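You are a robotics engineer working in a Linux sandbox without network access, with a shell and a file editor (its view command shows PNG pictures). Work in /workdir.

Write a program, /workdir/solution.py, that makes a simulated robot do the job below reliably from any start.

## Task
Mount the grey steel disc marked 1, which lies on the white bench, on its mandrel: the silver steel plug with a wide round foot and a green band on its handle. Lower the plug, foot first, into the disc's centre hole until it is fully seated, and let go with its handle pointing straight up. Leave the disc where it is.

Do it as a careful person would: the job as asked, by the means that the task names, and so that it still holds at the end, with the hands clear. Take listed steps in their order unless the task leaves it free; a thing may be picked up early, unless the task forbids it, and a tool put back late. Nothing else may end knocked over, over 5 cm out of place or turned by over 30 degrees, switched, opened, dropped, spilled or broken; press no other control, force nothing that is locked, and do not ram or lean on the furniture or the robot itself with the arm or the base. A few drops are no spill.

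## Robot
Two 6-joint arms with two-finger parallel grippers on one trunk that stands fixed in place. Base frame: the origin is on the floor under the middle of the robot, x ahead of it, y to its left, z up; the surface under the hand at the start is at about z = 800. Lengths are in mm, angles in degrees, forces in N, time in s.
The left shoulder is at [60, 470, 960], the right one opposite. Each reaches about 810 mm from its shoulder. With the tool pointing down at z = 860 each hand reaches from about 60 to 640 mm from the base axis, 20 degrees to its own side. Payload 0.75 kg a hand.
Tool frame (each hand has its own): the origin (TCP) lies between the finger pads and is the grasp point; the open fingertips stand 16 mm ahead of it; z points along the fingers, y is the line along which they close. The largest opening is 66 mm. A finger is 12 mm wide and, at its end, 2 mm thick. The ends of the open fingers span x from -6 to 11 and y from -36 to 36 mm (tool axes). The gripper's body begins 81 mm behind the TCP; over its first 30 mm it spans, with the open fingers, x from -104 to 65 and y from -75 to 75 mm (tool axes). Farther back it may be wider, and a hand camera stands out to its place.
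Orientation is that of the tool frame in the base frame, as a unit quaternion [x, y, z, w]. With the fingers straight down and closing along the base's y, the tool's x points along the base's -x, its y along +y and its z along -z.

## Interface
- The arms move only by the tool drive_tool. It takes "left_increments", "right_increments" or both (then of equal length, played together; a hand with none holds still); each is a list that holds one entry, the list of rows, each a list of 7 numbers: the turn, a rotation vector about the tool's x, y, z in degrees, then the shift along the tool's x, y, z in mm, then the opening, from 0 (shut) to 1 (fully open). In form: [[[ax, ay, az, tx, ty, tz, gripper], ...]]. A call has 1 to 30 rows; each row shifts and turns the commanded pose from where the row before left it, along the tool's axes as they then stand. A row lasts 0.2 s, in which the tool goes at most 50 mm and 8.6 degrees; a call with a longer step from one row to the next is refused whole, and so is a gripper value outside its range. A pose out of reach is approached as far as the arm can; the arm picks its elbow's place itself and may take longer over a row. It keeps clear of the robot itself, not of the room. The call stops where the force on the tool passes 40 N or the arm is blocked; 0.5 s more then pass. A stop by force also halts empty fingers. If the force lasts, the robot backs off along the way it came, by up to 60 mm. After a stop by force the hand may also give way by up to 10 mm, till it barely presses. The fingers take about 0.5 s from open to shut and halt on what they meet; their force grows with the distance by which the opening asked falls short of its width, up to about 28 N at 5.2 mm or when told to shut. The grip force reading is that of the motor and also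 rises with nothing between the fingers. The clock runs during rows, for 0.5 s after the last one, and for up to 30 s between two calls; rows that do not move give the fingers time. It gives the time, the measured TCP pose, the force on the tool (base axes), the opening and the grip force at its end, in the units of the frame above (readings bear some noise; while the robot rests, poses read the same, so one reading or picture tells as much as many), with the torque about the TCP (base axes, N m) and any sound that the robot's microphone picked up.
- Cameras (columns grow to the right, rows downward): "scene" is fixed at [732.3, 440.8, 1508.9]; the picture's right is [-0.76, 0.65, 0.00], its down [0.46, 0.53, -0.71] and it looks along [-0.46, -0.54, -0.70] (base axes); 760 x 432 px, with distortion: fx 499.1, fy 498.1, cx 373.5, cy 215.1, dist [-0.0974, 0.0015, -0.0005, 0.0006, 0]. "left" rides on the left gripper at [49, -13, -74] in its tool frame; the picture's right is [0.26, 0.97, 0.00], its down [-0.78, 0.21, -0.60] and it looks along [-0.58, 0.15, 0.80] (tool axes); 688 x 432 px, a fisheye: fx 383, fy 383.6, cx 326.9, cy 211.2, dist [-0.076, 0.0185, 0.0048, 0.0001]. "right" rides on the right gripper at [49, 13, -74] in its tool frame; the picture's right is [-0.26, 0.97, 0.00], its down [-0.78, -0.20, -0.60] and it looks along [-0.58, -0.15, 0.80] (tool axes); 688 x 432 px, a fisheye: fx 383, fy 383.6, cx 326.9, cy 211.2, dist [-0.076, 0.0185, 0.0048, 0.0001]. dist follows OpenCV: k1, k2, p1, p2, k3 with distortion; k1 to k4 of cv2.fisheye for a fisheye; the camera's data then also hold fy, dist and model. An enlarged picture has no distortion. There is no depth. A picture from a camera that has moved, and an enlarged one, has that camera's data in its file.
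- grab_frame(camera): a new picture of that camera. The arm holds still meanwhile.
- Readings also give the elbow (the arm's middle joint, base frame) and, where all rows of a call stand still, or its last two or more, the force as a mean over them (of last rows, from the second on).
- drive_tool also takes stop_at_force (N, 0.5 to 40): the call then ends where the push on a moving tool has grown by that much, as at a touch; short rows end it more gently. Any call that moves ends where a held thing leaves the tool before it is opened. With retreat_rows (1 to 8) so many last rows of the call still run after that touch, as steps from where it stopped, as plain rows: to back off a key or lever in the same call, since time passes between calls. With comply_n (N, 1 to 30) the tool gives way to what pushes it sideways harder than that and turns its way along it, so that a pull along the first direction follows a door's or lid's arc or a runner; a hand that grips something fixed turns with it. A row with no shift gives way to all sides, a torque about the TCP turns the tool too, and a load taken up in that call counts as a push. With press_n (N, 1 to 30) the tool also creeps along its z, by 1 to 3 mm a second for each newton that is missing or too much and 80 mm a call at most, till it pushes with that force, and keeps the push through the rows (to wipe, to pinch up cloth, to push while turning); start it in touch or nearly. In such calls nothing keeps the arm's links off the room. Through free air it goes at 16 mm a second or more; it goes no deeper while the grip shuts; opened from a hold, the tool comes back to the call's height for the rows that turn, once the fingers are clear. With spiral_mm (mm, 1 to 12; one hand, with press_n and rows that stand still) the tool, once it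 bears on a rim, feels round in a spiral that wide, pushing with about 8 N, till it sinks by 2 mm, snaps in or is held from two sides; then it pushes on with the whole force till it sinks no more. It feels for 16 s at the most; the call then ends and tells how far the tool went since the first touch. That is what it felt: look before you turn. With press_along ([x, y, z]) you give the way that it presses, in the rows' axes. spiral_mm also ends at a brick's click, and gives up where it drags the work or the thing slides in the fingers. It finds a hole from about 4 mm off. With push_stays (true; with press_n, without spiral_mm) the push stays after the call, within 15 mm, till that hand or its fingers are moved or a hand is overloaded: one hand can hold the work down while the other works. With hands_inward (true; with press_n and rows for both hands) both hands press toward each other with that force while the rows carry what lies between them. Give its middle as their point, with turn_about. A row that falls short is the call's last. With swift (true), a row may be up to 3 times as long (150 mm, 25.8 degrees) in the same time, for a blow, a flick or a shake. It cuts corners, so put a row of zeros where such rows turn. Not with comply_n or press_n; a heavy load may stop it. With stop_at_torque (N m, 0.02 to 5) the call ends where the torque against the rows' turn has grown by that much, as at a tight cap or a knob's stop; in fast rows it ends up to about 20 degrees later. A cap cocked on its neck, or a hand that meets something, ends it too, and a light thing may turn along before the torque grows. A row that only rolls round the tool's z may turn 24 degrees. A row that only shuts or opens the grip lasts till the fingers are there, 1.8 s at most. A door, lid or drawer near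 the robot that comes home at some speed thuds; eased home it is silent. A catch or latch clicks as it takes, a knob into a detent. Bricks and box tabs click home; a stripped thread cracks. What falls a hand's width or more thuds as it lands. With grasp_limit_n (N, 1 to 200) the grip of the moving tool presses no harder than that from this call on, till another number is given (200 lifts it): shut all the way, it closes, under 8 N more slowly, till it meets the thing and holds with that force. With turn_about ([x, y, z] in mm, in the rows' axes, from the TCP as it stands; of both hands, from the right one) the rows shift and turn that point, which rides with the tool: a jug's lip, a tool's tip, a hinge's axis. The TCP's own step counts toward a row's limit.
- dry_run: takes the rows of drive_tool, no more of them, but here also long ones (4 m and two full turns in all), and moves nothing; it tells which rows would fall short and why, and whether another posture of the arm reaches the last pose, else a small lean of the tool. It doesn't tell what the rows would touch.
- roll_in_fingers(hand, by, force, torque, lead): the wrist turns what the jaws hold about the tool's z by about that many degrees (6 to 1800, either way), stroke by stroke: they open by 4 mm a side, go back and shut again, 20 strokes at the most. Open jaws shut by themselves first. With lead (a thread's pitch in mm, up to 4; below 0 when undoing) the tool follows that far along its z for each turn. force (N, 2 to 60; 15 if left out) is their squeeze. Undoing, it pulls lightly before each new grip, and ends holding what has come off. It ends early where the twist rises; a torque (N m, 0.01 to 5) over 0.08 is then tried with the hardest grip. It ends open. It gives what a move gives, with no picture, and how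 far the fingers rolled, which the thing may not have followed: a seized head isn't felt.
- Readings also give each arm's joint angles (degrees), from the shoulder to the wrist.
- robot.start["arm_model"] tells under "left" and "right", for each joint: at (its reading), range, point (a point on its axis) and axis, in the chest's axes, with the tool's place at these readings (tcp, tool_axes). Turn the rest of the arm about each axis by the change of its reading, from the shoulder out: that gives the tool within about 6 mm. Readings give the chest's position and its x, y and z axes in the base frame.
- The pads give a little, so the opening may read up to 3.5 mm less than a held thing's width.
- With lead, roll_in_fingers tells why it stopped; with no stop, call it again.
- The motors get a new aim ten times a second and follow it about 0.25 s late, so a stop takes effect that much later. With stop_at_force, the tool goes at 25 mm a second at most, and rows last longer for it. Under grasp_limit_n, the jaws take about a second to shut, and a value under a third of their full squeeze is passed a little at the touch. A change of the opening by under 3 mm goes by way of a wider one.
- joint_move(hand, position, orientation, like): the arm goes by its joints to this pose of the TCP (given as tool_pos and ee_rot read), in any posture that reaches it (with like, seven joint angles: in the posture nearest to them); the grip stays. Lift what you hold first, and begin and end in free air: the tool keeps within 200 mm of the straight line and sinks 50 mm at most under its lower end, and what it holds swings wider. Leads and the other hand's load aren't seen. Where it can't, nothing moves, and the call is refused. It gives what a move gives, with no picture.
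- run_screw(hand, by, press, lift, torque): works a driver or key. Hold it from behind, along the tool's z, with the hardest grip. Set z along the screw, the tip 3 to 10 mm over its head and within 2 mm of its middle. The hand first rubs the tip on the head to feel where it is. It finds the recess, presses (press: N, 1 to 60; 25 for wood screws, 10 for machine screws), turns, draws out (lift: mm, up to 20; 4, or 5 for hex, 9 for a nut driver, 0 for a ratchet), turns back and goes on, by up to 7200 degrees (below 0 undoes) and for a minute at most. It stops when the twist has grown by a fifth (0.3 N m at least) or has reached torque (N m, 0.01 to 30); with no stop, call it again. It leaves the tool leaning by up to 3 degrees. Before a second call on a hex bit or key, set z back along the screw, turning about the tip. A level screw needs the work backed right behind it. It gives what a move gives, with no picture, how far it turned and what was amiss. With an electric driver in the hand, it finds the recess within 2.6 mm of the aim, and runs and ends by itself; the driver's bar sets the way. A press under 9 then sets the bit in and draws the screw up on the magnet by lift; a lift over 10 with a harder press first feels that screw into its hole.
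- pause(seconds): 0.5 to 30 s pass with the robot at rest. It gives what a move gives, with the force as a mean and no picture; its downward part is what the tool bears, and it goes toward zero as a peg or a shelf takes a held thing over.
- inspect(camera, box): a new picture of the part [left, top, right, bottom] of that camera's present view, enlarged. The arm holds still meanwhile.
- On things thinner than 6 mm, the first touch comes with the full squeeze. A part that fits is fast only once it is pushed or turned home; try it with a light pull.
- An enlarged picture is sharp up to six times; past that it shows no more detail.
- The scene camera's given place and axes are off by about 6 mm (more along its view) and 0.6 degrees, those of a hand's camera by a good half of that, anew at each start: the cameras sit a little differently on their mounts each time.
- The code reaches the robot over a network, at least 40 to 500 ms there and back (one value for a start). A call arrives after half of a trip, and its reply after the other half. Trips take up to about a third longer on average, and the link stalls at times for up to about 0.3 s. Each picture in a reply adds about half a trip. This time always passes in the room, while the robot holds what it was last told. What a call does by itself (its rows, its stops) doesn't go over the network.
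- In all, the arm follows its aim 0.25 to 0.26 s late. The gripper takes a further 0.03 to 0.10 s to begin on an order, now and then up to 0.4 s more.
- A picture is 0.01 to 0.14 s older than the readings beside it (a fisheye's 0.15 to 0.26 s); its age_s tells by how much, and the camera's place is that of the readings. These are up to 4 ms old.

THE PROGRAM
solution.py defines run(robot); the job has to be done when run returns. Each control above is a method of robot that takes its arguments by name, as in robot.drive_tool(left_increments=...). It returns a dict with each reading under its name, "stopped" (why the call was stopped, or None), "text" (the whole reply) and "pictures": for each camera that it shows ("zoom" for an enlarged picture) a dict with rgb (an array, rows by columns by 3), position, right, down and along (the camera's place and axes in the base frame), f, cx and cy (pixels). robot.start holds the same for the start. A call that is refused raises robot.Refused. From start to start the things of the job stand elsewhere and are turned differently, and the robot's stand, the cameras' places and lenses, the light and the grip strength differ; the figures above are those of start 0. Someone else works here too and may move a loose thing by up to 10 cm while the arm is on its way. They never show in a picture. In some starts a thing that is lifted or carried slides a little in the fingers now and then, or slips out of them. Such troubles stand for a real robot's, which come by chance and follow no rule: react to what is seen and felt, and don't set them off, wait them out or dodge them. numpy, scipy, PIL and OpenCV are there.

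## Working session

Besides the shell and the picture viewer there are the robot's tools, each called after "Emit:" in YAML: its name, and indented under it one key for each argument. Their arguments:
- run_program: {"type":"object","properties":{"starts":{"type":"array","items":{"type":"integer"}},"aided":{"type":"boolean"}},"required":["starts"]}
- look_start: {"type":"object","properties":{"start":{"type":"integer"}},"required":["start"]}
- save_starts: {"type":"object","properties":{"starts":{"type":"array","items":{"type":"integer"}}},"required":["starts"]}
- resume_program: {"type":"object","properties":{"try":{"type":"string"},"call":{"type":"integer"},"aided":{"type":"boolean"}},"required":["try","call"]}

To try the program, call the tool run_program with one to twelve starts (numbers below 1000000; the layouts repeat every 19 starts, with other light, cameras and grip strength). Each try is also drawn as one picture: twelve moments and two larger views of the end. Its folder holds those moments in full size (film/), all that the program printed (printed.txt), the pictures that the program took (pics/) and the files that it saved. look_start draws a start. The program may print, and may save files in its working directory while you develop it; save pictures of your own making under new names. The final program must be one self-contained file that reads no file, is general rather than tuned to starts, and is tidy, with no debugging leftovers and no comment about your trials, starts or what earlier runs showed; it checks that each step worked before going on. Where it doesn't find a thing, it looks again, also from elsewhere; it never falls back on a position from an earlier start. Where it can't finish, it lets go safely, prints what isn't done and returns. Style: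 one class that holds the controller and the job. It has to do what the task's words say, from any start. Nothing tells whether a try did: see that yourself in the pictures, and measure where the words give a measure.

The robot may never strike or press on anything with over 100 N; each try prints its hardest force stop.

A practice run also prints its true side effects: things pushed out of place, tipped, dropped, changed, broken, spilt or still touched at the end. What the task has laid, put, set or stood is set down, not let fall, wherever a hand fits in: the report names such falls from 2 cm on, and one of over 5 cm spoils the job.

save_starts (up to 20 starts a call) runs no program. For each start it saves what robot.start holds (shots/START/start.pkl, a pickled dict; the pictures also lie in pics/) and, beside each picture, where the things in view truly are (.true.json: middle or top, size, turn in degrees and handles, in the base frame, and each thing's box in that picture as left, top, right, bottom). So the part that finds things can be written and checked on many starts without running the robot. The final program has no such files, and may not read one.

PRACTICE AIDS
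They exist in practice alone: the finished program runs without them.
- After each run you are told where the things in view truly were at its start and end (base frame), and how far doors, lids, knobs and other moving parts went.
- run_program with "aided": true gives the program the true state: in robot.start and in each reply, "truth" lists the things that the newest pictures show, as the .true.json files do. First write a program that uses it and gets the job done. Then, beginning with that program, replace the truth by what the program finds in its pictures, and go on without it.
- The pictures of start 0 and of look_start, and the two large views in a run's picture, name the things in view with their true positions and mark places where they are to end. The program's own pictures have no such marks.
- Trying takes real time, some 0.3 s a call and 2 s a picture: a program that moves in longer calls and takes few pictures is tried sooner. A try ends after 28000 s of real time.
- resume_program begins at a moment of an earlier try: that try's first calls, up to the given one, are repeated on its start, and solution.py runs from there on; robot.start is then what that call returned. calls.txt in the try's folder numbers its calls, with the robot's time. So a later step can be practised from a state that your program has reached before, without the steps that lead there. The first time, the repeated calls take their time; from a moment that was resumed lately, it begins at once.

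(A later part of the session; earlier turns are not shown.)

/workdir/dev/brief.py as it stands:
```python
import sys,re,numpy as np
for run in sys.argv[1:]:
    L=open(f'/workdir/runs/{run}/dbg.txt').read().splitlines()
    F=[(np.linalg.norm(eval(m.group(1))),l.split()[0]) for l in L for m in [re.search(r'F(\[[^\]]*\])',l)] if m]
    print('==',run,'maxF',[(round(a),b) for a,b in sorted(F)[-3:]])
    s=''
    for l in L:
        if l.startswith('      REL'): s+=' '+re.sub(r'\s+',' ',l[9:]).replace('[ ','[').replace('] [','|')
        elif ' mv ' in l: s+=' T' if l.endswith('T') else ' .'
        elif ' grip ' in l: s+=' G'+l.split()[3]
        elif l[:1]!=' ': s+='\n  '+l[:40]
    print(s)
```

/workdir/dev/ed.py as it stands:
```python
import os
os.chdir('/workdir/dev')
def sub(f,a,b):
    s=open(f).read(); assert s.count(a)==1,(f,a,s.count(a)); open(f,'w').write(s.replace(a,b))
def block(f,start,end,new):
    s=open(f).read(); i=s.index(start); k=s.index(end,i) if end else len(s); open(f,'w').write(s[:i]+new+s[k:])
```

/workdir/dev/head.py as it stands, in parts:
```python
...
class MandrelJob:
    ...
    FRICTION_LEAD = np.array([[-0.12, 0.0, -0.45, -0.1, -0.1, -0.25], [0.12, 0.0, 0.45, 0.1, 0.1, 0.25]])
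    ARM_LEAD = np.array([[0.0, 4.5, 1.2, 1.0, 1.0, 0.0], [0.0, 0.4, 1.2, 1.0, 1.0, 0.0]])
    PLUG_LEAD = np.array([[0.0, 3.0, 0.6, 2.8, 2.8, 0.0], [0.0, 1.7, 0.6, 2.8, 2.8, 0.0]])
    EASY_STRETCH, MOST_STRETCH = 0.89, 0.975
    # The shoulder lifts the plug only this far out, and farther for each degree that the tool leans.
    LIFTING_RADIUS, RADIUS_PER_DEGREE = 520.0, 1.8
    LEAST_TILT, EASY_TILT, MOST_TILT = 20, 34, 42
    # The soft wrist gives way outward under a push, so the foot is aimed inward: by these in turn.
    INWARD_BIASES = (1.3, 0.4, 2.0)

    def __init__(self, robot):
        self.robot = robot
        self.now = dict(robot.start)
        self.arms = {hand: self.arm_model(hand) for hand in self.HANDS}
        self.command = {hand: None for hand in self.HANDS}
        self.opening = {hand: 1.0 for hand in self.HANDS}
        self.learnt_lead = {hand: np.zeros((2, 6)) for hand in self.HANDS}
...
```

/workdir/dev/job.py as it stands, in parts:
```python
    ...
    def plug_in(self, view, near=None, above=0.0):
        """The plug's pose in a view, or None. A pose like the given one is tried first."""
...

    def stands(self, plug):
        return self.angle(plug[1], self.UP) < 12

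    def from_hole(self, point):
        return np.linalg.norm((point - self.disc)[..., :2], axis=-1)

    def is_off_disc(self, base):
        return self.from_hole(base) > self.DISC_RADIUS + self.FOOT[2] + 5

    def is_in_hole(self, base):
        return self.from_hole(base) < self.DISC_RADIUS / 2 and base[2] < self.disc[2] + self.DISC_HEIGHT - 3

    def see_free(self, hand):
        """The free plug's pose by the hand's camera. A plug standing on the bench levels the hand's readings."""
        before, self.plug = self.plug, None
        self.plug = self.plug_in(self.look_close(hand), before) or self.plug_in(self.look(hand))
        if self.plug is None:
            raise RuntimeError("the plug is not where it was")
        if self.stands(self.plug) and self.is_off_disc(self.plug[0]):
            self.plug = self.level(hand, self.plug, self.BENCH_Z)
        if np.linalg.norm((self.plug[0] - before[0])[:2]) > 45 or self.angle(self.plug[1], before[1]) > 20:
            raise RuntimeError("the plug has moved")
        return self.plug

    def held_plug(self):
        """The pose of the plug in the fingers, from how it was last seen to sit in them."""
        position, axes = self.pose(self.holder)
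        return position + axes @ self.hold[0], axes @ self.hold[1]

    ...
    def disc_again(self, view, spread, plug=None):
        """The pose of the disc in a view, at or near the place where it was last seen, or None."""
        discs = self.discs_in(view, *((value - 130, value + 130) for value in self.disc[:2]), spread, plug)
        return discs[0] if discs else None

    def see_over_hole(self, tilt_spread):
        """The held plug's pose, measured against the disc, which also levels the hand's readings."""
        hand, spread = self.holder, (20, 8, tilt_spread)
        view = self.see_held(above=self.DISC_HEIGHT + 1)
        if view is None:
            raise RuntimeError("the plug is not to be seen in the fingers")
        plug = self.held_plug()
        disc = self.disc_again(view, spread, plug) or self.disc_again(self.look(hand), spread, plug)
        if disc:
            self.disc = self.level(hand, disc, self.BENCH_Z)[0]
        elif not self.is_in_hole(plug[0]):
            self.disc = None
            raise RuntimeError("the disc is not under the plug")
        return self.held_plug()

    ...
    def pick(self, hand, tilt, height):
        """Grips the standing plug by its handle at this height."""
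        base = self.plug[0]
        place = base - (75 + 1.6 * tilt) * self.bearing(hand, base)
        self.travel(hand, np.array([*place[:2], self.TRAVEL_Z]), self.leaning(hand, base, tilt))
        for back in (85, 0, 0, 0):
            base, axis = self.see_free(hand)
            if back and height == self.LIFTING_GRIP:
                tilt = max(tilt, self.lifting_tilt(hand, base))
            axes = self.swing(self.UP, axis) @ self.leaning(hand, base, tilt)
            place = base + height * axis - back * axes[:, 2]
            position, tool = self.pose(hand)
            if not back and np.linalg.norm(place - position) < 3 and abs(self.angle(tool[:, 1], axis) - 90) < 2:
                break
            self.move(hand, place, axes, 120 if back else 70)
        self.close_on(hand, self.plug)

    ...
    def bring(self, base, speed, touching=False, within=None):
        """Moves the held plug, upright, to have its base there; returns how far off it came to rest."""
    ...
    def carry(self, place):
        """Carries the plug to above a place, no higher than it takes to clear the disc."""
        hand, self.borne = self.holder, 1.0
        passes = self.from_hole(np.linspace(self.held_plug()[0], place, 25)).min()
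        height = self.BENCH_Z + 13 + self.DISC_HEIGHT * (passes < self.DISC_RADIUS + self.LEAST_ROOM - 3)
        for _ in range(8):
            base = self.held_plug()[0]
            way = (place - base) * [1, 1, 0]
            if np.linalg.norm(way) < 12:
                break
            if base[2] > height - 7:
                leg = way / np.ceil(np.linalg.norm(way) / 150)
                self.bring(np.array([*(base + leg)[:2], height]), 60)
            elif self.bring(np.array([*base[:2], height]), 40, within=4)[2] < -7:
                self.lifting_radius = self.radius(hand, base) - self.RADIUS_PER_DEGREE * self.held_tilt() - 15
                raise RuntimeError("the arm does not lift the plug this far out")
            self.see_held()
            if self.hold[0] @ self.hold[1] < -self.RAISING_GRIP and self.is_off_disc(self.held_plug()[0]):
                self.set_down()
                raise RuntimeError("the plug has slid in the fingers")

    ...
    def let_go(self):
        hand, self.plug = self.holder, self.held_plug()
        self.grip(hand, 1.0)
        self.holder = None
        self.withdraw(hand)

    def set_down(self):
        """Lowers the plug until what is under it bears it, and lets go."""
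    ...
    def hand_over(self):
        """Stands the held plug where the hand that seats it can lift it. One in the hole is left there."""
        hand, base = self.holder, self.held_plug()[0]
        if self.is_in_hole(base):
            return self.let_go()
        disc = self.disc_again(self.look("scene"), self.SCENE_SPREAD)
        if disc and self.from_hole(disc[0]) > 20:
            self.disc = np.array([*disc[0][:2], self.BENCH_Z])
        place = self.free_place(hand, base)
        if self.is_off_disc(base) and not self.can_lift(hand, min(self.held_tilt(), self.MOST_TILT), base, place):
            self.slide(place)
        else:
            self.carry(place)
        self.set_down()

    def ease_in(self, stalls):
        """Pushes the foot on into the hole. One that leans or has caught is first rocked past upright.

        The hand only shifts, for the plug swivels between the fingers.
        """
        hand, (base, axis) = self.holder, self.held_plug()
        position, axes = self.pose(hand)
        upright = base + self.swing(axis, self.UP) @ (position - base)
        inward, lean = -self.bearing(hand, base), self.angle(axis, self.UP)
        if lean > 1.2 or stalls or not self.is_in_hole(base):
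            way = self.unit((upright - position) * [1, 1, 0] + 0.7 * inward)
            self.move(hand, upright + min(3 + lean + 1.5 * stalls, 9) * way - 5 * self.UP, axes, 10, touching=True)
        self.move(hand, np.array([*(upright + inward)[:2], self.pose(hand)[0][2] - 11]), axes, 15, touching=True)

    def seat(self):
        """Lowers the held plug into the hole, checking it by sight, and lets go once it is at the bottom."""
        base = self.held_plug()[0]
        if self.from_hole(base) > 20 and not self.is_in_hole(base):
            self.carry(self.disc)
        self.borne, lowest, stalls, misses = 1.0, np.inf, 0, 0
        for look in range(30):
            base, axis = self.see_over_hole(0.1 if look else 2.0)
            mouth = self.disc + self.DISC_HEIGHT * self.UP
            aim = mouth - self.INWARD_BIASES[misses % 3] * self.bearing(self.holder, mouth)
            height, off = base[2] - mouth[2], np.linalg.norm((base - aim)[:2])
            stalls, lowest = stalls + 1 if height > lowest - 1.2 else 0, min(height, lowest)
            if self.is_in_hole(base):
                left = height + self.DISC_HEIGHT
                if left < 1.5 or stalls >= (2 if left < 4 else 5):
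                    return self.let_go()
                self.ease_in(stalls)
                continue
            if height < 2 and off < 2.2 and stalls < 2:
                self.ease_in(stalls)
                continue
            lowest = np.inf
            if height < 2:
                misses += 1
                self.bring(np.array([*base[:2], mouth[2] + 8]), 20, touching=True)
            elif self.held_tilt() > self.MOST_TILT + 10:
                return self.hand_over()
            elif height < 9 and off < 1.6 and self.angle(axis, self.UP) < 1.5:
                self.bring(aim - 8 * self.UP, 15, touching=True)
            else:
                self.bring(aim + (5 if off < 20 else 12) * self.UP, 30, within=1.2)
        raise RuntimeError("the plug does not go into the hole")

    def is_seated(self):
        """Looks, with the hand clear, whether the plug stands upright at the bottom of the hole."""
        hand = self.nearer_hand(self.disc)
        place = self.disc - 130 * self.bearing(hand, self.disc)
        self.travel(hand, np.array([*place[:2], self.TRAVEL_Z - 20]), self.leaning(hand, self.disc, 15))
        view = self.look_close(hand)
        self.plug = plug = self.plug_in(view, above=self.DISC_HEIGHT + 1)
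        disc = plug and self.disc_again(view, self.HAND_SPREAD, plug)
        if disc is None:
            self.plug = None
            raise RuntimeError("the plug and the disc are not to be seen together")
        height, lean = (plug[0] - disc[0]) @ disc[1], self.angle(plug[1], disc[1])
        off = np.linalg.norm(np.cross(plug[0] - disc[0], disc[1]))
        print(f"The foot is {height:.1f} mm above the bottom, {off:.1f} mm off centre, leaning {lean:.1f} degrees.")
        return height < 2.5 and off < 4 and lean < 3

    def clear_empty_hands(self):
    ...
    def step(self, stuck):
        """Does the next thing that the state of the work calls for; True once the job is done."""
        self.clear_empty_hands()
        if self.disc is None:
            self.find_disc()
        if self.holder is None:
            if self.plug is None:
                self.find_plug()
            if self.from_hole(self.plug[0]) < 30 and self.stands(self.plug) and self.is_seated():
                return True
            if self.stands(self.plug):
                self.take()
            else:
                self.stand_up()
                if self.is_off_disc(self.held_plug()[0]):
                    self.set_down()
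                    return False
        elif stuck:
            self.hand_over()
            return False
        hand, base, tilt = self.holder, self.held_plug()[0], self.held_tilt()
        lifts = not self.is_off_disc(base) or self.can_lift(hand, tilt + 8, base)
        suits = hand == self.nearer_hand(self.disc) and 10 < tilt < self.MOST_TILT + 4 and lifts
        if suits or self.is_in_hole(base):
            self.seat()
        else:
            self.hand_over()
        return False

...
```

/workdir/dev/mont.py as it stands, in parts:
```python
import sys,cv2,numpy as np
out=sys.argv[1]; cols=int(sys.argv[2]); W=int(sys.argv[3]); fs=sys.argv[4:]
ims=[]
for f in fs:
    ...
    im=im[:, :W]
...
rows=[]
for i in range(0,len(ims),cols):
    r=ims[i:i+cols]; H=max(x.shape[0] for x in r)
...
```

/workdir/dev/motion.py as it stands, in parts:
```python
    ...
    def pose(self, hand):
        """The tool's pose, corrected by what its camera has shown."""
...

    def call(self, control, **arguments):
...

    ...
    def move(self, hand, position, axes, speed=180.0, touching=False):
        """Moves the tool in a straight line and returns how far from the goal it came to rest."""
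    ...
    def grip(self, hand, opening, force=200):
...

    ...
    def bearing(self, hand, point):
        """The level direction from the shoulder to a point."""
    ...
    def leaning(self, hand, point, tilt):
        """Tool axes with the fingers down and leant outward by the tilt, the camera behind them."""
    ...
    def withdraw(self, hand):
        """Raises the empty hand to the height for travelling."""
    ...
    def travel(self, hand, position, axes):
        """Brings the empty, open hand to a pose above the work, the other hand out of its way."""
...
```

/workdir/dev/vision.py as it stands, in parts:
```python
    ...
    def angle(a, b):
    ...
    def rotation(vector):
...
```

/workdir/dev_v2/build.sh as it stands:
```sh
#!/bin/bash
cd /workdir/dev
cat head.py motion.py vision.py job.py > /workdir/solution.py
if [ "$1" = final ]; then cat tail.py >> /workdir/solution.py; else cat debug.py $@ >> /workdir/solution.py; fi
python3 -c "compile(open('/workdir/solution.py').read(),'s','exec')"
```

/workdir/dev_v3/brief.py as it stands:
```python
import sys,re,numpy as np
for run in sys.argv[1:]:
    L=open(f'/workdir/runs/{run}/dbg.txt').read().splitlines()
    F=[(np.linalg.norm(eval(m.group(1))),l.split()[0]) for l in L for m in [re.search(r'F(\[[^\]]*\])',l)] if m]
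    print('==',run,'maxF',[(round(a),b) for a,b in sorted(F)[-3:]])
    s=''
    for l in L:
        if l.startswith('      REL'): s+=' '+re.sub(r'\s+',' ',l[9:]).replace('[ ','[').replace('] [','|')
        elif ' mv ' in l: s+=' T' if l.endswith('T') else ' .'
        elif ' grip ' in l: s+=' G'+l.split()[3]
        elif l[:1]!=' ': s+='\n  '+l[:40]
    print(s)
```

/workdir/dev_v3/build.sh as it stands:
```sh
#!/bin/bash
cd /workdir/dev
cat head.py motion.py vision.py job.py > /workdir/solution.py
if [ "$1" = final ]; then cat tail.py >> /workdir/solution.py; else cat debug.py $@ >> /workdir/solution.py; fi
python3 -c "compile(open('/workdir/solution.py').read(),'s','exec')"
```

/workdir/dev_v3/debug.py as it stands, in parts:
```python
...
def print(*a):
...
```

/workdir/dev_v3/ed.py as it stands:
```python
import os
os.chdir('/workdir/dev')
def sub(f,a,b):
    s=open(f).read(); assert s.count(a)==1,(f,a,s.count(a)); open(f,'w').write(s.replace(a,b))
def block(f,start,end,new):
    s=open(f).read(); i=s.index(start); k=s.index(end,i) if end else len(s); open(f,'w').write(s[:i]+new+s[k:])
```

```bash
cd /workdir; cp -r dev dev_v4; python3 dev/brief.py $(cd runs; ls -d 017_*) | grep -e == -e SEAT | cut -c1-900; tail -7 runs/017_start122/dbg.txt | cut -c1-200
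```

```text
== 017_start10 maxF [(20, 'c18'), (21, 'c22'), (22, 'c39')]
  SEAT . . .  [6.5 -0.8 33. |-0. 0.4] . .  [-1.1 1.4 23.1|0. 0.1] T  [-0.3 0.8 10.1|-0.1 0.1] T  [-0.5 0.9 0.6|-0.1 0.2] G1.0 . .  [-0.6 0.3 0.7|0.2 -0.2]
== 017_start104 maxF [(22, 'c59'), (23, 'c54'), (26, 'c55')]
  SEAT . T G1.0 .
  SEAT . . .  [-4. 21.2 31.1|0.1 0.1] . . .  [-1.3 1.6 29.8|-0.1 0.1] . .  [-0.7 1.4 22.7|0.1 -0.2] T  [-0.6 0.9 10.3|-0. 0.2] T  [0.1 0.3 0.7|-0.1 0.2] G1.0 . .  [-0.4 0.2 0.5|0.1 -0.1]
== 017_start105 maxF [(20, 'c46'), (21, 'c39'), (21, 'c22')]
  SEAT . . .  [0. 5.5 31.7|0.3 0.7] .  [-1.3 1.6 22.4|-0.2 -0.2] T  [-0.3 0.7 17.2|0.2 0.1] T T  [-0.4 0.9 2.8|0.2 0.4] T  [-0.4 1. 0.8|0.7 -0.2] G1.0 . .  [-0.4 0.4 0.5|0.1 -0.3]
== 017_start109 maxF [(24, 'c41'), (24, 'c39'), (26, 'c24')]
  SEAT . . .  [6.7 0.1 31.5|0.3 -0.1] .  [-2.5 1.5 23. |0.4 -0.1] .  [-2.3 0.1 23.8|-0.2 0.2] T  [-2.5 1.8 17.4|4.2 -2.9] T T  [-7.5 5.3 18.6|7.9 -5.1] T  [-8.6 7.1 27.2|0.3 -0.5] . .  [-0.4 1.1 22.6|-0.1 0. ] T  [-0.5 0.7 9.7|-0.3 -0.1] T  [0.2 0.4 0.7|-0.6 -0. ] G1.0 . .  [-0.4 0.2 0.5|0.1 -0.1]
== 017_start122 maxF [(24, 'c50'), (25, 'c37'), (25, 'c22')]
  SEAT . . .  [-1. -5.8 32.3|-0.6 -0.2] . . .  [0.1 0.1 23.8|0.1 0.3] T  [3.8 -1.3 18.8|-0.6 0.2] T  [3.5 -0.5 24.9|0.4 -0.2] . .  [-0.2 0.2 23.1|0.1 -0. ] T  [0.2 0.3 11.1|0.5 0.3] T  [0.1 0.3 3.4|0.4 0.5] T  [0.2 0.2 0.7|0.6 -0.1] G1.0 . .  [0.5 -0.3 -2.6|1.8 -1.4]
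== 017_start13 maxF [(20, 'c22'), (23, 'c39'), (24, 'c37')]
  SEAT . . .  [1.6 3.2 25.6|0.1 0.2] .  [-1.6 0.9 23.3|-0.1 -0. ] T  [-0.8 0.9 11.2|-0.2 0.2] T  [-0.7 1. 2. |-0.4 0.1] T  [-0.7 1. 0.8|0.3 -0.2] G1.0 . .  [-0.6 0.4 0.7|0.3 -0.2]
== 017_start14 maxF [(22, 'c22'), (25, 'c39'), (26, 'c24')]
  SEAT . . .  [-18.4 7. 33.6|-0.2 0.2] . . .  [-2. -0.1 23.4|-0.2 0.2] T  [0.2 0.1 10.1|-0.5 0.6] T  [0.1 0. 0.9|-0.7 0.5] G1.0 . .  [-0.2 -0. 0.4|0.1 -0. ]
== 017_start6 maxF [(23, 'c16'), (23, 'c39'), (24, 'c14')]
  SEAT . . .  [3.7 -8.5 32. |0.4 -0.3] . . .  [-1.3 1.2 22.2|0.1 -0. ] T  [-2.9 1.7 17.6|4.1 -2.8] T T  [-7.5 5.6 18.8|6.3 -4.5] T  [-10.3 9.3 27. |0.6 -1.2] . . .  [-1.7 2.2 22.2|0.4 -0.4] . . .  [-1.4 2.4 22.9|0.1 -0.4] . .  [-0.4 1.4 23.7|0. 0.] T  [-0.3 0.8 8.8|-0.6 0.1] T  [-0.1 0.3 0.6|-0.1 -0.1] G1.0 . .  [-0.6 0.3 0.4|0.6 -0.3]
== 017_start8 maxF [(25, 'c36'), (29, 'c79'), (34, 'c75')]
  SEAT . . .  [-1.9 -9.8 32.1|0. -0.] .  [0.6 1.9 23.7|0. -0.1] .  [-1. 1. 23.3|0.1 -0.1] T  [0.3 0.5 17.4|-0.4 0.2] T T  [0.1 0.8 18.6|1.6 -2.6] T T  [-0.4 0.6 13.2|0.8 -2. ] T T  [0.3 0.4 6.6|0. -0.7] T  [0. 0.6 6.1|0.9 -1.5] T T  [0.1 0.5 3.1|0.6 -1.1] T T  [0.3 0.3 0.8|0.1 -0.3] G1.0 . .  [-1.1 0.8 1.3|0.2 -0.1]
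== 017_start9 maxF [(28, 'c62'), (29, 'c68'), (32, 'c67')]
  SEAT . . . T G1.0 .
  SEAT . . .  [8.5 12.2 31.7|0.4 0.3] . . .  [-1.5 1.2 22.7|-0.2 -0. ] T  [-0.6 0.5 17.9|1.4 -0.6] T T  [-0.6 0.8 8.9|0.8 -0.1] T  [-0.7 0.9 8.4|1.4 -0.8] T T  [-0.7 0.6 0.7|0.2 -0.2] G1.0 . .  [-0.5 0.2 0. |0.6 -0.4]
 c64 t=116.5 mv l [322.9 244.4 960. ] d=134 err [1.7 0.2 0.7] [-0.1  0.1  0. ] lead [ 0.3 -1.7  0.4 -0.4 -0.2  0.7] q3,5=120,53 F[11.8, -9.6, -1.4] w65.9 
   plug v27_c65.jpg (array([427.2, 164.3, 799.1]), array([ 1.3, -1.7]), '124/0.78') bore=[422.0, 164.0, 857.0]/0 stee=[422.0, 164.0, 809.0]/0 cpu 0.2 
   disc v27_c65.jpg [(array([426.8, 164.6, 801.8]), array([-0.5, -0.3]), '179/0.91')] 
      REL [ 0.5 -0.3 -2.6] [ 1.8 -1.4]
The foot is -2.6 mm above the bottom, 0.5 mm off centre, leaning 2.3 degrees.
 c66 t=120.5 mv l [ 300.1  389.9 1070.2] d=184 err [ 0.2  2.2 -2.3] [0.1 0.1 0. ] lead [ 0.2 -1.2 -1.1 -0.1  0.4  0.2] q3,5=109,91 F[1.1, -1.4, -10.0] w65.9 
Done: the plug is seated in the disc marked 1.
```

```bash
cd /workdir/dev; cat > p5.py <<'E'
from ed import *
sub('job.py','''            if height < 2 and off < 2.2 and stalls < 2:
''','''            if height < 2 and self.from_hole(base) < 2.2 and lean < 3.5 and stalls < 2:
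''')
sub('job.py','''            height, off = base[2] - mouth[2], np.linalg.norm((base - aim)[:2])
''','''            height, off, lean = base[2] - mouth[2], np.linalg.norm((base - aim)[:2]), self.angle(axis, self.UP)
''')
sub('job.py','off < 1.6 and self.angle(axis, self.UP) < 1.5','off < 1.5 and lean < 1.5')
sub('head.py','(1.3, 0.4, 2.0)','(1.1, 0.4, 1.8)')
sub('job.py','''        self.plug = plug = self.plug_in(view, above=self.DISC_HEIGHT + 1)
        disc = plug and self.disc_again(view, self.HAND_SPREAD, plug)
        if disc is None:
            self.plug = None
            raise RuntimeError("the plug and the disc are not to be seen together")
''','''        self.plug, plug = None, self.plug_in(view, above=self.DISC_HEIGHT + 1)
        disc = plug and self.disc_again(view, self.HAND_SPREAD, plug)
        if disc is None:
            raise RuntimeError("the plug and the disc are not to be seen together")
        self.plug = plug = self.plug_in(view, disc, self.DISC_HEIGHT + 1) or plug
''')
sub('job.py','off < 4 and lean < 3\n','off < 4 and lean < 3.5\n')
E
python3 p5.py
cat > exp5.py <<'E'

class Exp(Dev):
    toppled=False
    def seat(self):
        if self.toppled: return super().seat()
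        self.toppled=True
        rng=np.random.default_rng(int(abs(self.robot.start['left_tool_pos'][0])*10)+SEED)
        hand=self.holder; on=rng.integers(2) if ON is None else ON
        phi=rng.uniform(0,360); d=np.array([np.cos(np.radians(phi)),np.sin(np.radians(phi)),0])
        base=self.held_plug()[0]
        if not on and d[0]<-0.2: d[0]*=-1
        print('TOPPLE',on,d)
        if on:
            self.carry(self.disc-[rng.uniform(-20,60),rng.uniform(-50,50),0])
            base=self.held_plug()[0]; self.bring(np.array([*base[:2],814]),20,True); base=self.held_plug()[0]
        self.borne=0.3
        edge=base+25*d; p,a=self.pose(hand)
        for t in (15,30,44):
            R=self.rotation(t*np.cross(self.UP,d))
            self.move(hand,edge+R@(p-edge),self.rotation(t*np.cross(self.UP,d)*0.6)@a,40,True)
        self.grip(hand,1.0); self.holder=None; self.withdraw(hand); self.plug=None
        self.call('pause',seconds=3)
        raise RuntimeError('toppled')
Dev=Exp
SEED=0; ON=None
E
./build.sh exp5.py
```

```text
(no output)
```

Emit:
run_program:
  starts: [1,2,3,4,6,13]
  aided: true

```text
start 1: the program ran to its end; ended at 114 s after 71 calls; force stops 0; side effects: none; picture: runs/018_start1/film.png
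truly, at the start (base frame, mm): bore plug middle [407.0, 35.0, 857.0], turned -157.0 degrees; bore of disc one top [452.0, 293.0, 800.0], turned -141.0 degrees; steel disc middle [452.0, 293.0, 809.0], turned -108.0 degrees
truly, at the end (base frame, mm): bore plug middle [452.0, 293.0, 857.0], turned -125.0 degrees; bore of disc one top [452.0, 293.0, 800.0], turned -141.0 degrees; steel disc middle [452.0, 293.0, 809.0], turned -108.0 degrees; lot card middle [380.0, -580.0, 800.0]; ink pad middle [500.0, -590.0, 808.0], turned 0.0 degrees; demagnetiser switch middle [610.0, -561.0, 839.0], turned to 8.0 degrees (shut 8.0, open -8.0); lot card middle [380.0, -740.0, 801.0]
truly, parts that move: demagnetiser switch turns from 8 (shut) to -8 (open) degrees: 8 at the start, 8 to 8 on the way, 8 at the end
PICK left 34.8
TOPPLE 0 [ 1.  -0.2  0. ]
Trouble: toppled.
PICK left 38.7
SEAT
Trouble: the plug has slid in the fingers.
PICK left 20.0
SEAT
The foot is 0.7 mm above the bottom, 0.5 mm off centre, leaning 0.3 degrees.
Done: the plug is seated in the disc marked 1.

start 2: the program ran to its end; ended at 107 s after 67 calls; force stops 0; side effects: none; picture: runs/018_start2/film.png
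truly, at the start (base frame, mm): bore plug middle [387.0, 9.0, 857.0], turned -124.0 degrees; bore of disc one top [558.0, 245.0, 800.0], turned -115.0 degrees; steel disc middle [558.0, 245.0, 809.0], turned -82.0 degrees
truly, at the end (base frame, mm): bore plug middle [558.0, 245.0, 857.0], turned -101.0 degrees; bore of disc one top [558.0, 245.0, 800.0], turned -115.0 degrees; lot card middle [330.0, -630.0, 800.0]; steel disc middle [558.0, 245.0, 809.0], turned -82.0 degrees; ink pad middle [450.0, -640.0, 808.0], turned 0.0 degrees; demagnetiser switch middle [560.0, -611.0, 839.0], turned to 8.0 degrees (shut 8.0, open -8.0)
truly, parts that move: demagnetiser switch turns from 8 (shut) to -8 (open) degrees: 8 at the start, 8 to 8 on the way, 8 at the end
PICK left 33.9
TOPPLE 1 [0.8 0.6 0. ]
Trouble: toppled.
PICK left 20.0
SEAT
The foot is 0.7 mm above the bottom, 0.4 mm off centre, leaning 0.2 degrees.
Done: the plug is seated in the disc marked 1.

start 3: the program ran to its end; ended at 150 s after 98 calls; force stops 0; side effects: none; picture: runs/018_start3/film.png
truly, at the start (base frame, mm): bore plug middle [452.0, -60.0, 857.0], turned -46.0 degrees; bore of disc one top [423.0, 244.0, 800.0], turned -162.0 degrees; steel disc middle [423.0, 244.0, 809.0], turned -129.0 degrees
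truly, at the end (base frame, mm): bore plug middle [420.0, 261.0, 867.0], turned 13.0 degrees; bore of disc one top [423.0, 244.0, 800.0], turned -162.0 degrees; steel disc middle [423.0, 244.0, 809.0], turned -129.0 degrees; lot card middle [380.0, -630.0, 800.0]; ink pad middle [500.0, -640.0, 808.0], turned 0.0 degrees; demagnetiser switch middle [610.0, -611.0, 839.0], turned to 8.0 degrees (shut 8.0, open -8.0)
truly, parts that move: demagnetiser switch turns from 8 (shut) to -8 (open) degrees: 8 at the start, 8 to 8 on the way, 8 at the end
PICK right 25
HANDOVER
PICK left 27.8
TOPPLE 1 [0.5 0.9 0. ]
Trouble: toppled.
STANDUP (array([428.4, 235.7, 810.6]), array([-0.1,  0.4,  0.9]))
Trouble: the plug is not where it was.
STANDUP (array([428.4, 235.5, 811. ]), array([-0.1,  0.4,  0.9]))
Trouble: the plug is not where it was.
STANDUP (array([428.4, 236.8, 809.2]), array([-0.1,  0.4,  0.9]))
Trouble: the plug is not where it was.
STANDUP (array([428.4, 236.8, 809.2]), array([-0.1,  0.4,  0.9]))
Trouble: the plug is not where it was.
STANDUP (array([428.4, 236.9, 809.1]), array([-0.1,  0.4,  0.9]))
Trouble: the plug is not where it was.
STANDUP (array([428.4, 236.8, 809.2]), array([-0.1,  0.4,  0.9]))
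Trouble: the plug is not where it was.
STANDUP (array([428.4, 236.8, 809.2]), array([-0.1,  0.4,  0.9]))
Trouble: the plug is not where it was.
Not done: the plug is not seated in the disc marked 1.

start 4: the program ran to its end; ended at 181 s after 101 calls; force stops 0; side effects: none; picture: runs/018_start4/film.png
truly, at the start (base frame, mm): bore plug middle [445.0, -142.0, 857.0], turned 140.0 degrees; bore of disc one top [521.0, 309.0, 800.0], turned -5.0 degrees; steel disc middle [521.0, 309.0, 809.0], turned 29.0 degrees
truly, at the end (base frame, mm): bore plug middle [521.0, 309.0, 857.0], turned -146.0 degrees; bore of disc one top [521.0, 309.0, 800.0], turned -5.0 degrees; steel disc middle [521.0, 309.0, 809.0], turned 28.0 degrees; lot card middle [330.0, -630.0, 800.0]; ink pad middle [450.0, -640.0, 808.0], turned 0.0 degrees
truly, parts that move: demagnetiser switch turns from 8 (shut) to -8 (open) degrees: 8 at the start, 8 to 8 on the way, 8 at the end
PICK right 37.7
HANDOVER
Trouble: the plug has slid in the fingers.
PICK right 37.7
HANDOVER
PICK left 20.7
TOPPLE 1 [0.8 0.5 0. ]
Trouble: toppled.
The foot is 19.2 mm above the bottom, 18.2 mm off centre, leaning 0.2 degrees.
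PICK left 20.0
SEAT
The foot is 0.5 mm above the bottom, 0.5 mm off centre, leaning 0.2 degrees.
Done: the plug is seated in the disc marked 1.

start 6: the program ran to its end; ended at 114 s after 75 calls; force stops 0; side effects: none; picture: runs/018_start6/film.png
truly, at the start (base frame, mm): bore plug middle [581.0, 5.0, 857.0], turned -21.0 degrees; bore of disc one top [394.0, 197.0, 800.0], turned 103.0 degrees; steel disc middle [394.0, 197.0, 809.0], turned 136.0 degrees
truly, at the end (base frame, mm): bore plug middle [394.0, 197.0, 857.0], turned 17.0 degrees; bore of disc one top [394.0, 197.0, 800.0], turned 103.0 degrees; steel disc middle [394.0, 197.0, 809.0], turned 136.0 degrees; lot card middle [330.0, -630.0, 800.0]; ink pad middle [450.0, -640.0, 808.0], turned 0.0 degrees; demagnetiser switch middle [560.0, -611.0, 839.0], turned to 8.0 degrees (shut 8.0, open -8.0)
truly, parts that move: demagnetiser switch turns from 8 (shut) to -8 (open) degrees: 8 at the start, 8 to 8 on the way, 8 at the end
PICK left 60
HANDOVER
PICK left 27.5
TOPPLE 0 [0.1 1.  0. ]
Trouble: toppled.
PICK left 29.6
SEAT
The foot is 0.4 mm above the bottom, 0.7 mm off centre, leaning 0.7 degrees.
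Done: the plug is seated in the disc marked 1.

start 13: the program ran to its end; ended at 122 s after 73 calls; force stops 0; side effects: none; picture: runs/018_start13/film.png
truly, at the start (base frame, mm): bore plug middle [420.0, -52.0, 857.0], turned -102.0 degrees; bore of disc one top [427.0, 159.0, 800.0], turned 84.0 degrees; steel disc middle [427.0, 159.0, 809.0], turned 117.0 degrees
truly, at the end (base frame, mm): bore plug middle [427.0, 159.0, 857.0], turned -78.0 degrees; bore of disc one top [427.0, 159.0, 800.0], turned 84.0 degrees; steel disc middle [427.0, 159.0, 809.0], turned 117.0 degrees; lot card middle [330.0, -680.0, 800.0]; ink pad middle [450.0, -690.0, 808.0], turned 0.0 degrees; demagnetiser switch middle [559.0, -661.0, 839.0], turned to 8.0 degrees (shut 8.0, open -8.0)
truly, parts that move: demagnetiser switch turns from 8 (shut) to -8 (open) degrees: 8 at the start, 8 to 8 on the way, 8 at the end
PICK right 32.4
HANDOVER
PICK left 22.9
TOPPLE 0 [ 0.5 -0.9  0. ]
Trouble: toppled.
PICK left 42.0
SEAT
The foot is 0.7 mm above the bottom, 0.7 mm off centre, leaning 0.3 degrees.
Done: the plug is seated in the disc marked 1.
```

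```bash
cd /workdir; sed -n '/toppled/,$p' runs/018_start3/dbg.txt | head -14 | cut -c1-230; ls runs/018_start3/v*.jpg | sed -n '19,26p'; python3 dev/mont.py /tmp/m.jpg 3 500 $(ls runs/018_start3/v*.jpg | sed -n '19,24p')
```

```text
Trouble: toppled.
   plug v17_c50.jpg (array([428.4, 235.7, 810.6]), array([-3.2, 20.8]), '150/0.80') bore=[420.0, 261.0, 867.0]/22 stee=[423.0, 244.0, 809.0]/0 cpu 0.8 
STANDUP (array([428.4, 235.7, 810.6]), array([-0.1,  0.4,  0.9]))
 c51 t=87.7 mv l [377.8 356.2 960. ] d=100 err [-0.4 -0.1  0.7] [-0.3 -0.1 -0.2] lead [ 0.2 -0.1 -0.7 -0.3  0.1  0.1] q3,5=107,76 F[-11.7, 4.5, -4.5] w66.1 
   plug v18_c52.jpg (array([429.2, 228.2, 823.8]), array([-5.7, 24.9]), '159/0.88') bore=[420.0, 261.0, 867.0]/22 stee=[423.0, 244.0, 809.0]/0 cpu 0.1 
 c53 t=91.2 mv l [420.5 266.5 967.5] d=100 err [-0.2 -0.6 -0.3] [-0.2 -0.4 -0.2] lead [ 0.1 -0.  -1.   0.1  0.7  0.4] q3,5=88,81 F[-13.1, 7.2, -5.6] w66.1 
   plug v19_c54.jpg None bore=[420.0, 261.0, 867.0]/22 stee=[423.0, 244.0, 809.0]/0 cpu 0.6 [(80, 0.43), (99, 0.54)]
   plug v20_c55.jpg None bore=[420.0, 261.0, 867.0]/22 stee=[423.0, 244.0, 809.0]/0 cpu 0.6 [(91, 0.49), (94, 0.5)]
Trouble: the plug is not where it was.
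   plug v21_c57.jpg (array([428.4, 235.5, 811. ]), array([-3.2, 20.7]), '154/0.82') bore=[420.0, 261.0, 867.0]/22 stee=[423.0, 244.0, 809.0]/0 cpu 0.8 
STANDUP (array([428.4, 235.5, 811. ]), array([-0.1,  0.4,  0.9]))
 c58 t=96.4 mv l [377.7 355.9 960. ] d=100 err [ 0.4  0.6 -2.4] [ 0.1  0.5 -0.1] lead [-0.1 -1.9  0.1 -0.1 -0.3 -0. ] q3,5=107,76 F[13.8, -5.0, 2.0] w66.1 
   plug v22_c59.jpg (array([429.2, 228.6, 823.8]), array([-5.6, 24.9]), '160/0.88') bore=[420.0, 261.0, 867.0]/22 stee=[423.0, 244.0, 809.0]/0 cpu 0.1 
 c60 t=99.9 mv l [420.5 266.9 967.5] d=100 err [ 0.6 -1.   0.2] [-0.1 -0.4 -0.2] lead [ 0.   0.  -1.   0.2  0.5  0.4] q3,5=88,81 F[-13.7, 7.7, -4.5] w66.1 
runs/018_start3/v19_c54.jpg
runs/018_start3/v20_c55.jpg
runs/018_start3/v21_c57.jpg
runs/018_start3/v22_c59.jpg
runs/018_start3/v23_c61.jpg
runs/018_start3/v24_c62.jpg
runs/018_start3/v25_c64.jpg
runs/018_start3/v26_c66.jpg
```

View /tmp/m.jpg

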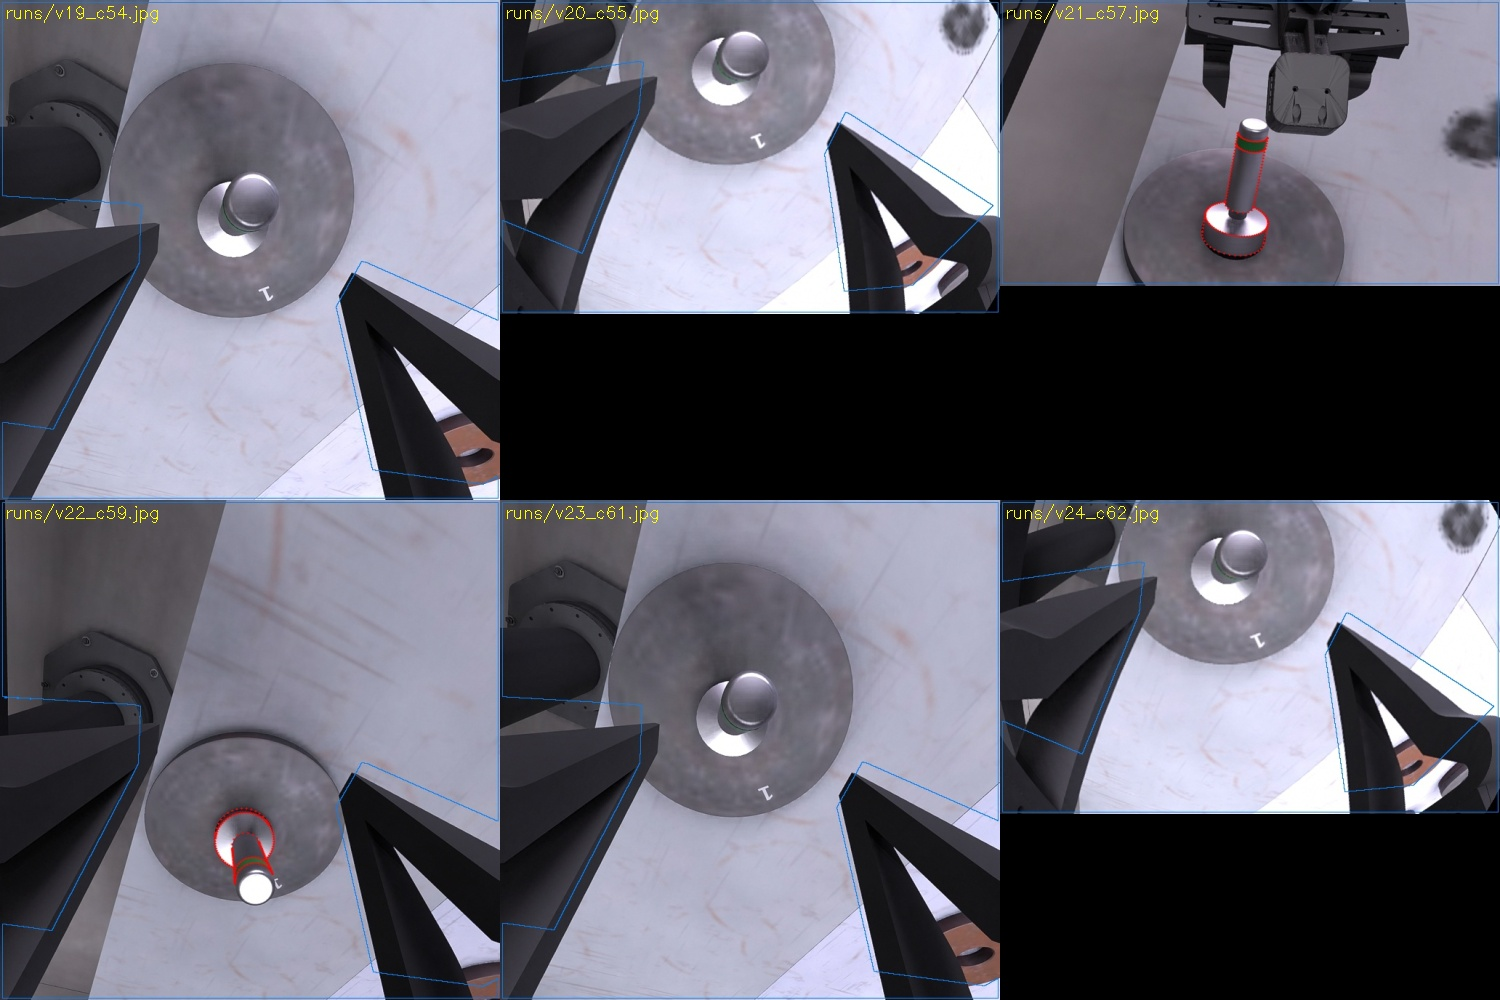

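```bash
cd /workdir/dev; cat > p6.py <<'E'
from ed import *
block('job.py','    def stands(','    def from_hole(','''    def lean(self, plug):
        return self.angle(plug[1], self.UP)

''')
sub('job.py','if self.stands(self.plug) and self.is_off_disc(','if self.lean(self.plug) < 12 and self.is_off_disc(')
sub('job.py','''< 30 and self.stands(self.plug) and self.is_seated():
                return True
            if self.stands(self.plug):''','''< 30 and self.lean(self.plug) < 12 and self.is_seated():
                return True
            if self.lean(self.plug) < 45:''')
block('job.py','    def is_in_hole(','    def see_free(','''    def is_in_hole(self, plug):
        return (self.from_hole(plug[0]) < self.DISC_RADIUS / 2 and self.lean(plug) < 9
                and plug[0][2] < self.disc[2] + self.DISC_HEIGHT - 3)

''')
sub('job.py','elif not self.is_in_hole(plug[0]):','elif not self.is_in_hole(plug):')
sub('job.py','''        """Grips the standing plug by its handle at this height."""
        base = self.plug[0]
        place = base - (75 + 1.6 * tilt) * self.bearing(hand, base)
        self.travel(hand, np.array([*place[:2], self.TRAVEL_Z]), self.leaning(hand, base, tilt))
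''','''        """Grips the standing or leaning plug by its handle at this height."""
        base, swing = self.plug[0], self.swing(self.UP, self.plug[1])
        place = base + swing @ (150 * self.UP - (75 + 1.6 * tilt) * self.bearing(hand, base))
        self.travel(hand, np.array([*place[:2], self.TRAVEL_Z]), swing @ self.leaning(hand, base, tilt))
''')
sub('job.py','''        hand, base = self.holder, self.held_plug()[0]
        if self.is_in_hole(base):
            return self.let_go()
''','''        if self.is_in_hole(self.held_plug()):
            return self.let_go()
        hand, base = self.holder, self.held_plug()[0]
''')
sub('job.py','''        hand, (base, axis) = self.holder, self.held_plug()
        position, axes = self.pose(hand)
        upright = base + self.swing(axis, self.UP) @ (position - base)
        inward, lean = -self.bearing(hand, base), self.angle(axis, self.UP)
        if lean > 1.2 or stalls or not self.is_in_hole(base):
''','''        hand, plug = self.holder, self.held_plug()
        position, axes = self.pose(hand)
        upright = plug[0] + self.swing(plug[1], self.UP) @ (position - plug[0])
        inward, lean = -self.bearing(hand, plug[0]), self.lean(plug)
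        if lean > 1.2 or stalls or not self.is_in_hole(plug):
''')
sub('job.py','''        base = self.held_plug()[0]
        if self.from_hole(base) > 20 and not self.is_in_hole(base):
''','''        plug = self.held_plug()
        if self.from_hole(plug[0]) > 20 and not self.is_in_hole(plug):
''')
sub('job.py','''            base, axis = self.see_over_hole(0.1 if look else 2.0)
            mouth = self.disc + self.DISC_HEIGHT * self.UP
''','''            plug = self.see_over_hole(0.1 if look else 2.0)
            base, mouth = plug[0], self.disc + self.DISC_HEIGHT * self.UP
''')
sub('job.py','[:2]), self.angle(axis, self.UP)\n','[:2]), self.lean(plug)\n')
sub('job.py','            if self.is_in_hole(base):\n                left','            if self.is_in_hole(plug):\n                left')
sub('job.py','if suits or self.is_in_hole(base):','if suits or self.is_in_hole(self.held_plug()):')
E
python3 p6.py
cat > exp6.py <<'E'

class Exp(Dev):
    toppled=False
    def seat(self):
        if self.toppled: return super().seat()
        self.toppled=True
        rng=np.random.default_rng(int(abs(self.robot.start['left_tool_pos'][0])*10)+SEED)
        hand=self.holder; on=rng.integers(2) if ON is None else ON
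        phi=rng.uniform(0,360); d=np.array([np.cos(np.radians(phi)),np.sin(np.radians(phi)),0])
        base=self.held_plug()[0]
        if d[0]<-0.2 and (not on): d[0]*=-1
        print('TOPPLE',on,d)
        if on:
            self.carry(self.disc-[rng.uniform(0,60),rng.uniform(-60,60),0])
        self.set_down(); base=self.plug[0]
        axes=self.leaning(hand,base,10)
        self.opening[hand]=0.0
        p=base-45*d; self.move(hand,np.array([*p[:2],980]),axes)
        self.move(hand,p+108*self.UP,axes,80)
        self.move(hand,base+60*d+98*self.UP,axes,60,True)
        self.withdraw(hand); self.grip(hand,1.0); self.plug=None
        self.call('pause',seconds=3)
        raise RuntimeError('toppled')
Dev=Exp
SEED=0; ON=None
E
./build.sh exp6.py; grep -n "stands\|is_in_hole" job.py
```

```text
48:        """Corrects the hand's readings by a thing seen at this pose that stands upright at that height."""
123:        """Looks for the plug, however it stands or lies."""
149:    def is_in_hole(self, plug):
205:        elif not self.is_in_hole(plug):
380:        if self.is_in_hole(self.held_plug()):
402:        if lean > 1.2 or stalls or not self.is_in_hole(plug):
410:        if self.from_hole(plug[0]) > 20 and not self.is_in_hole(plug):
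419:            if self.is_in_hole(plug):
441:        """Looks, with the hand clear, whether the plug stands upright at the bottom of the hole."""
490:        if suits or self.is_in_hole(self.held_plug()):
```

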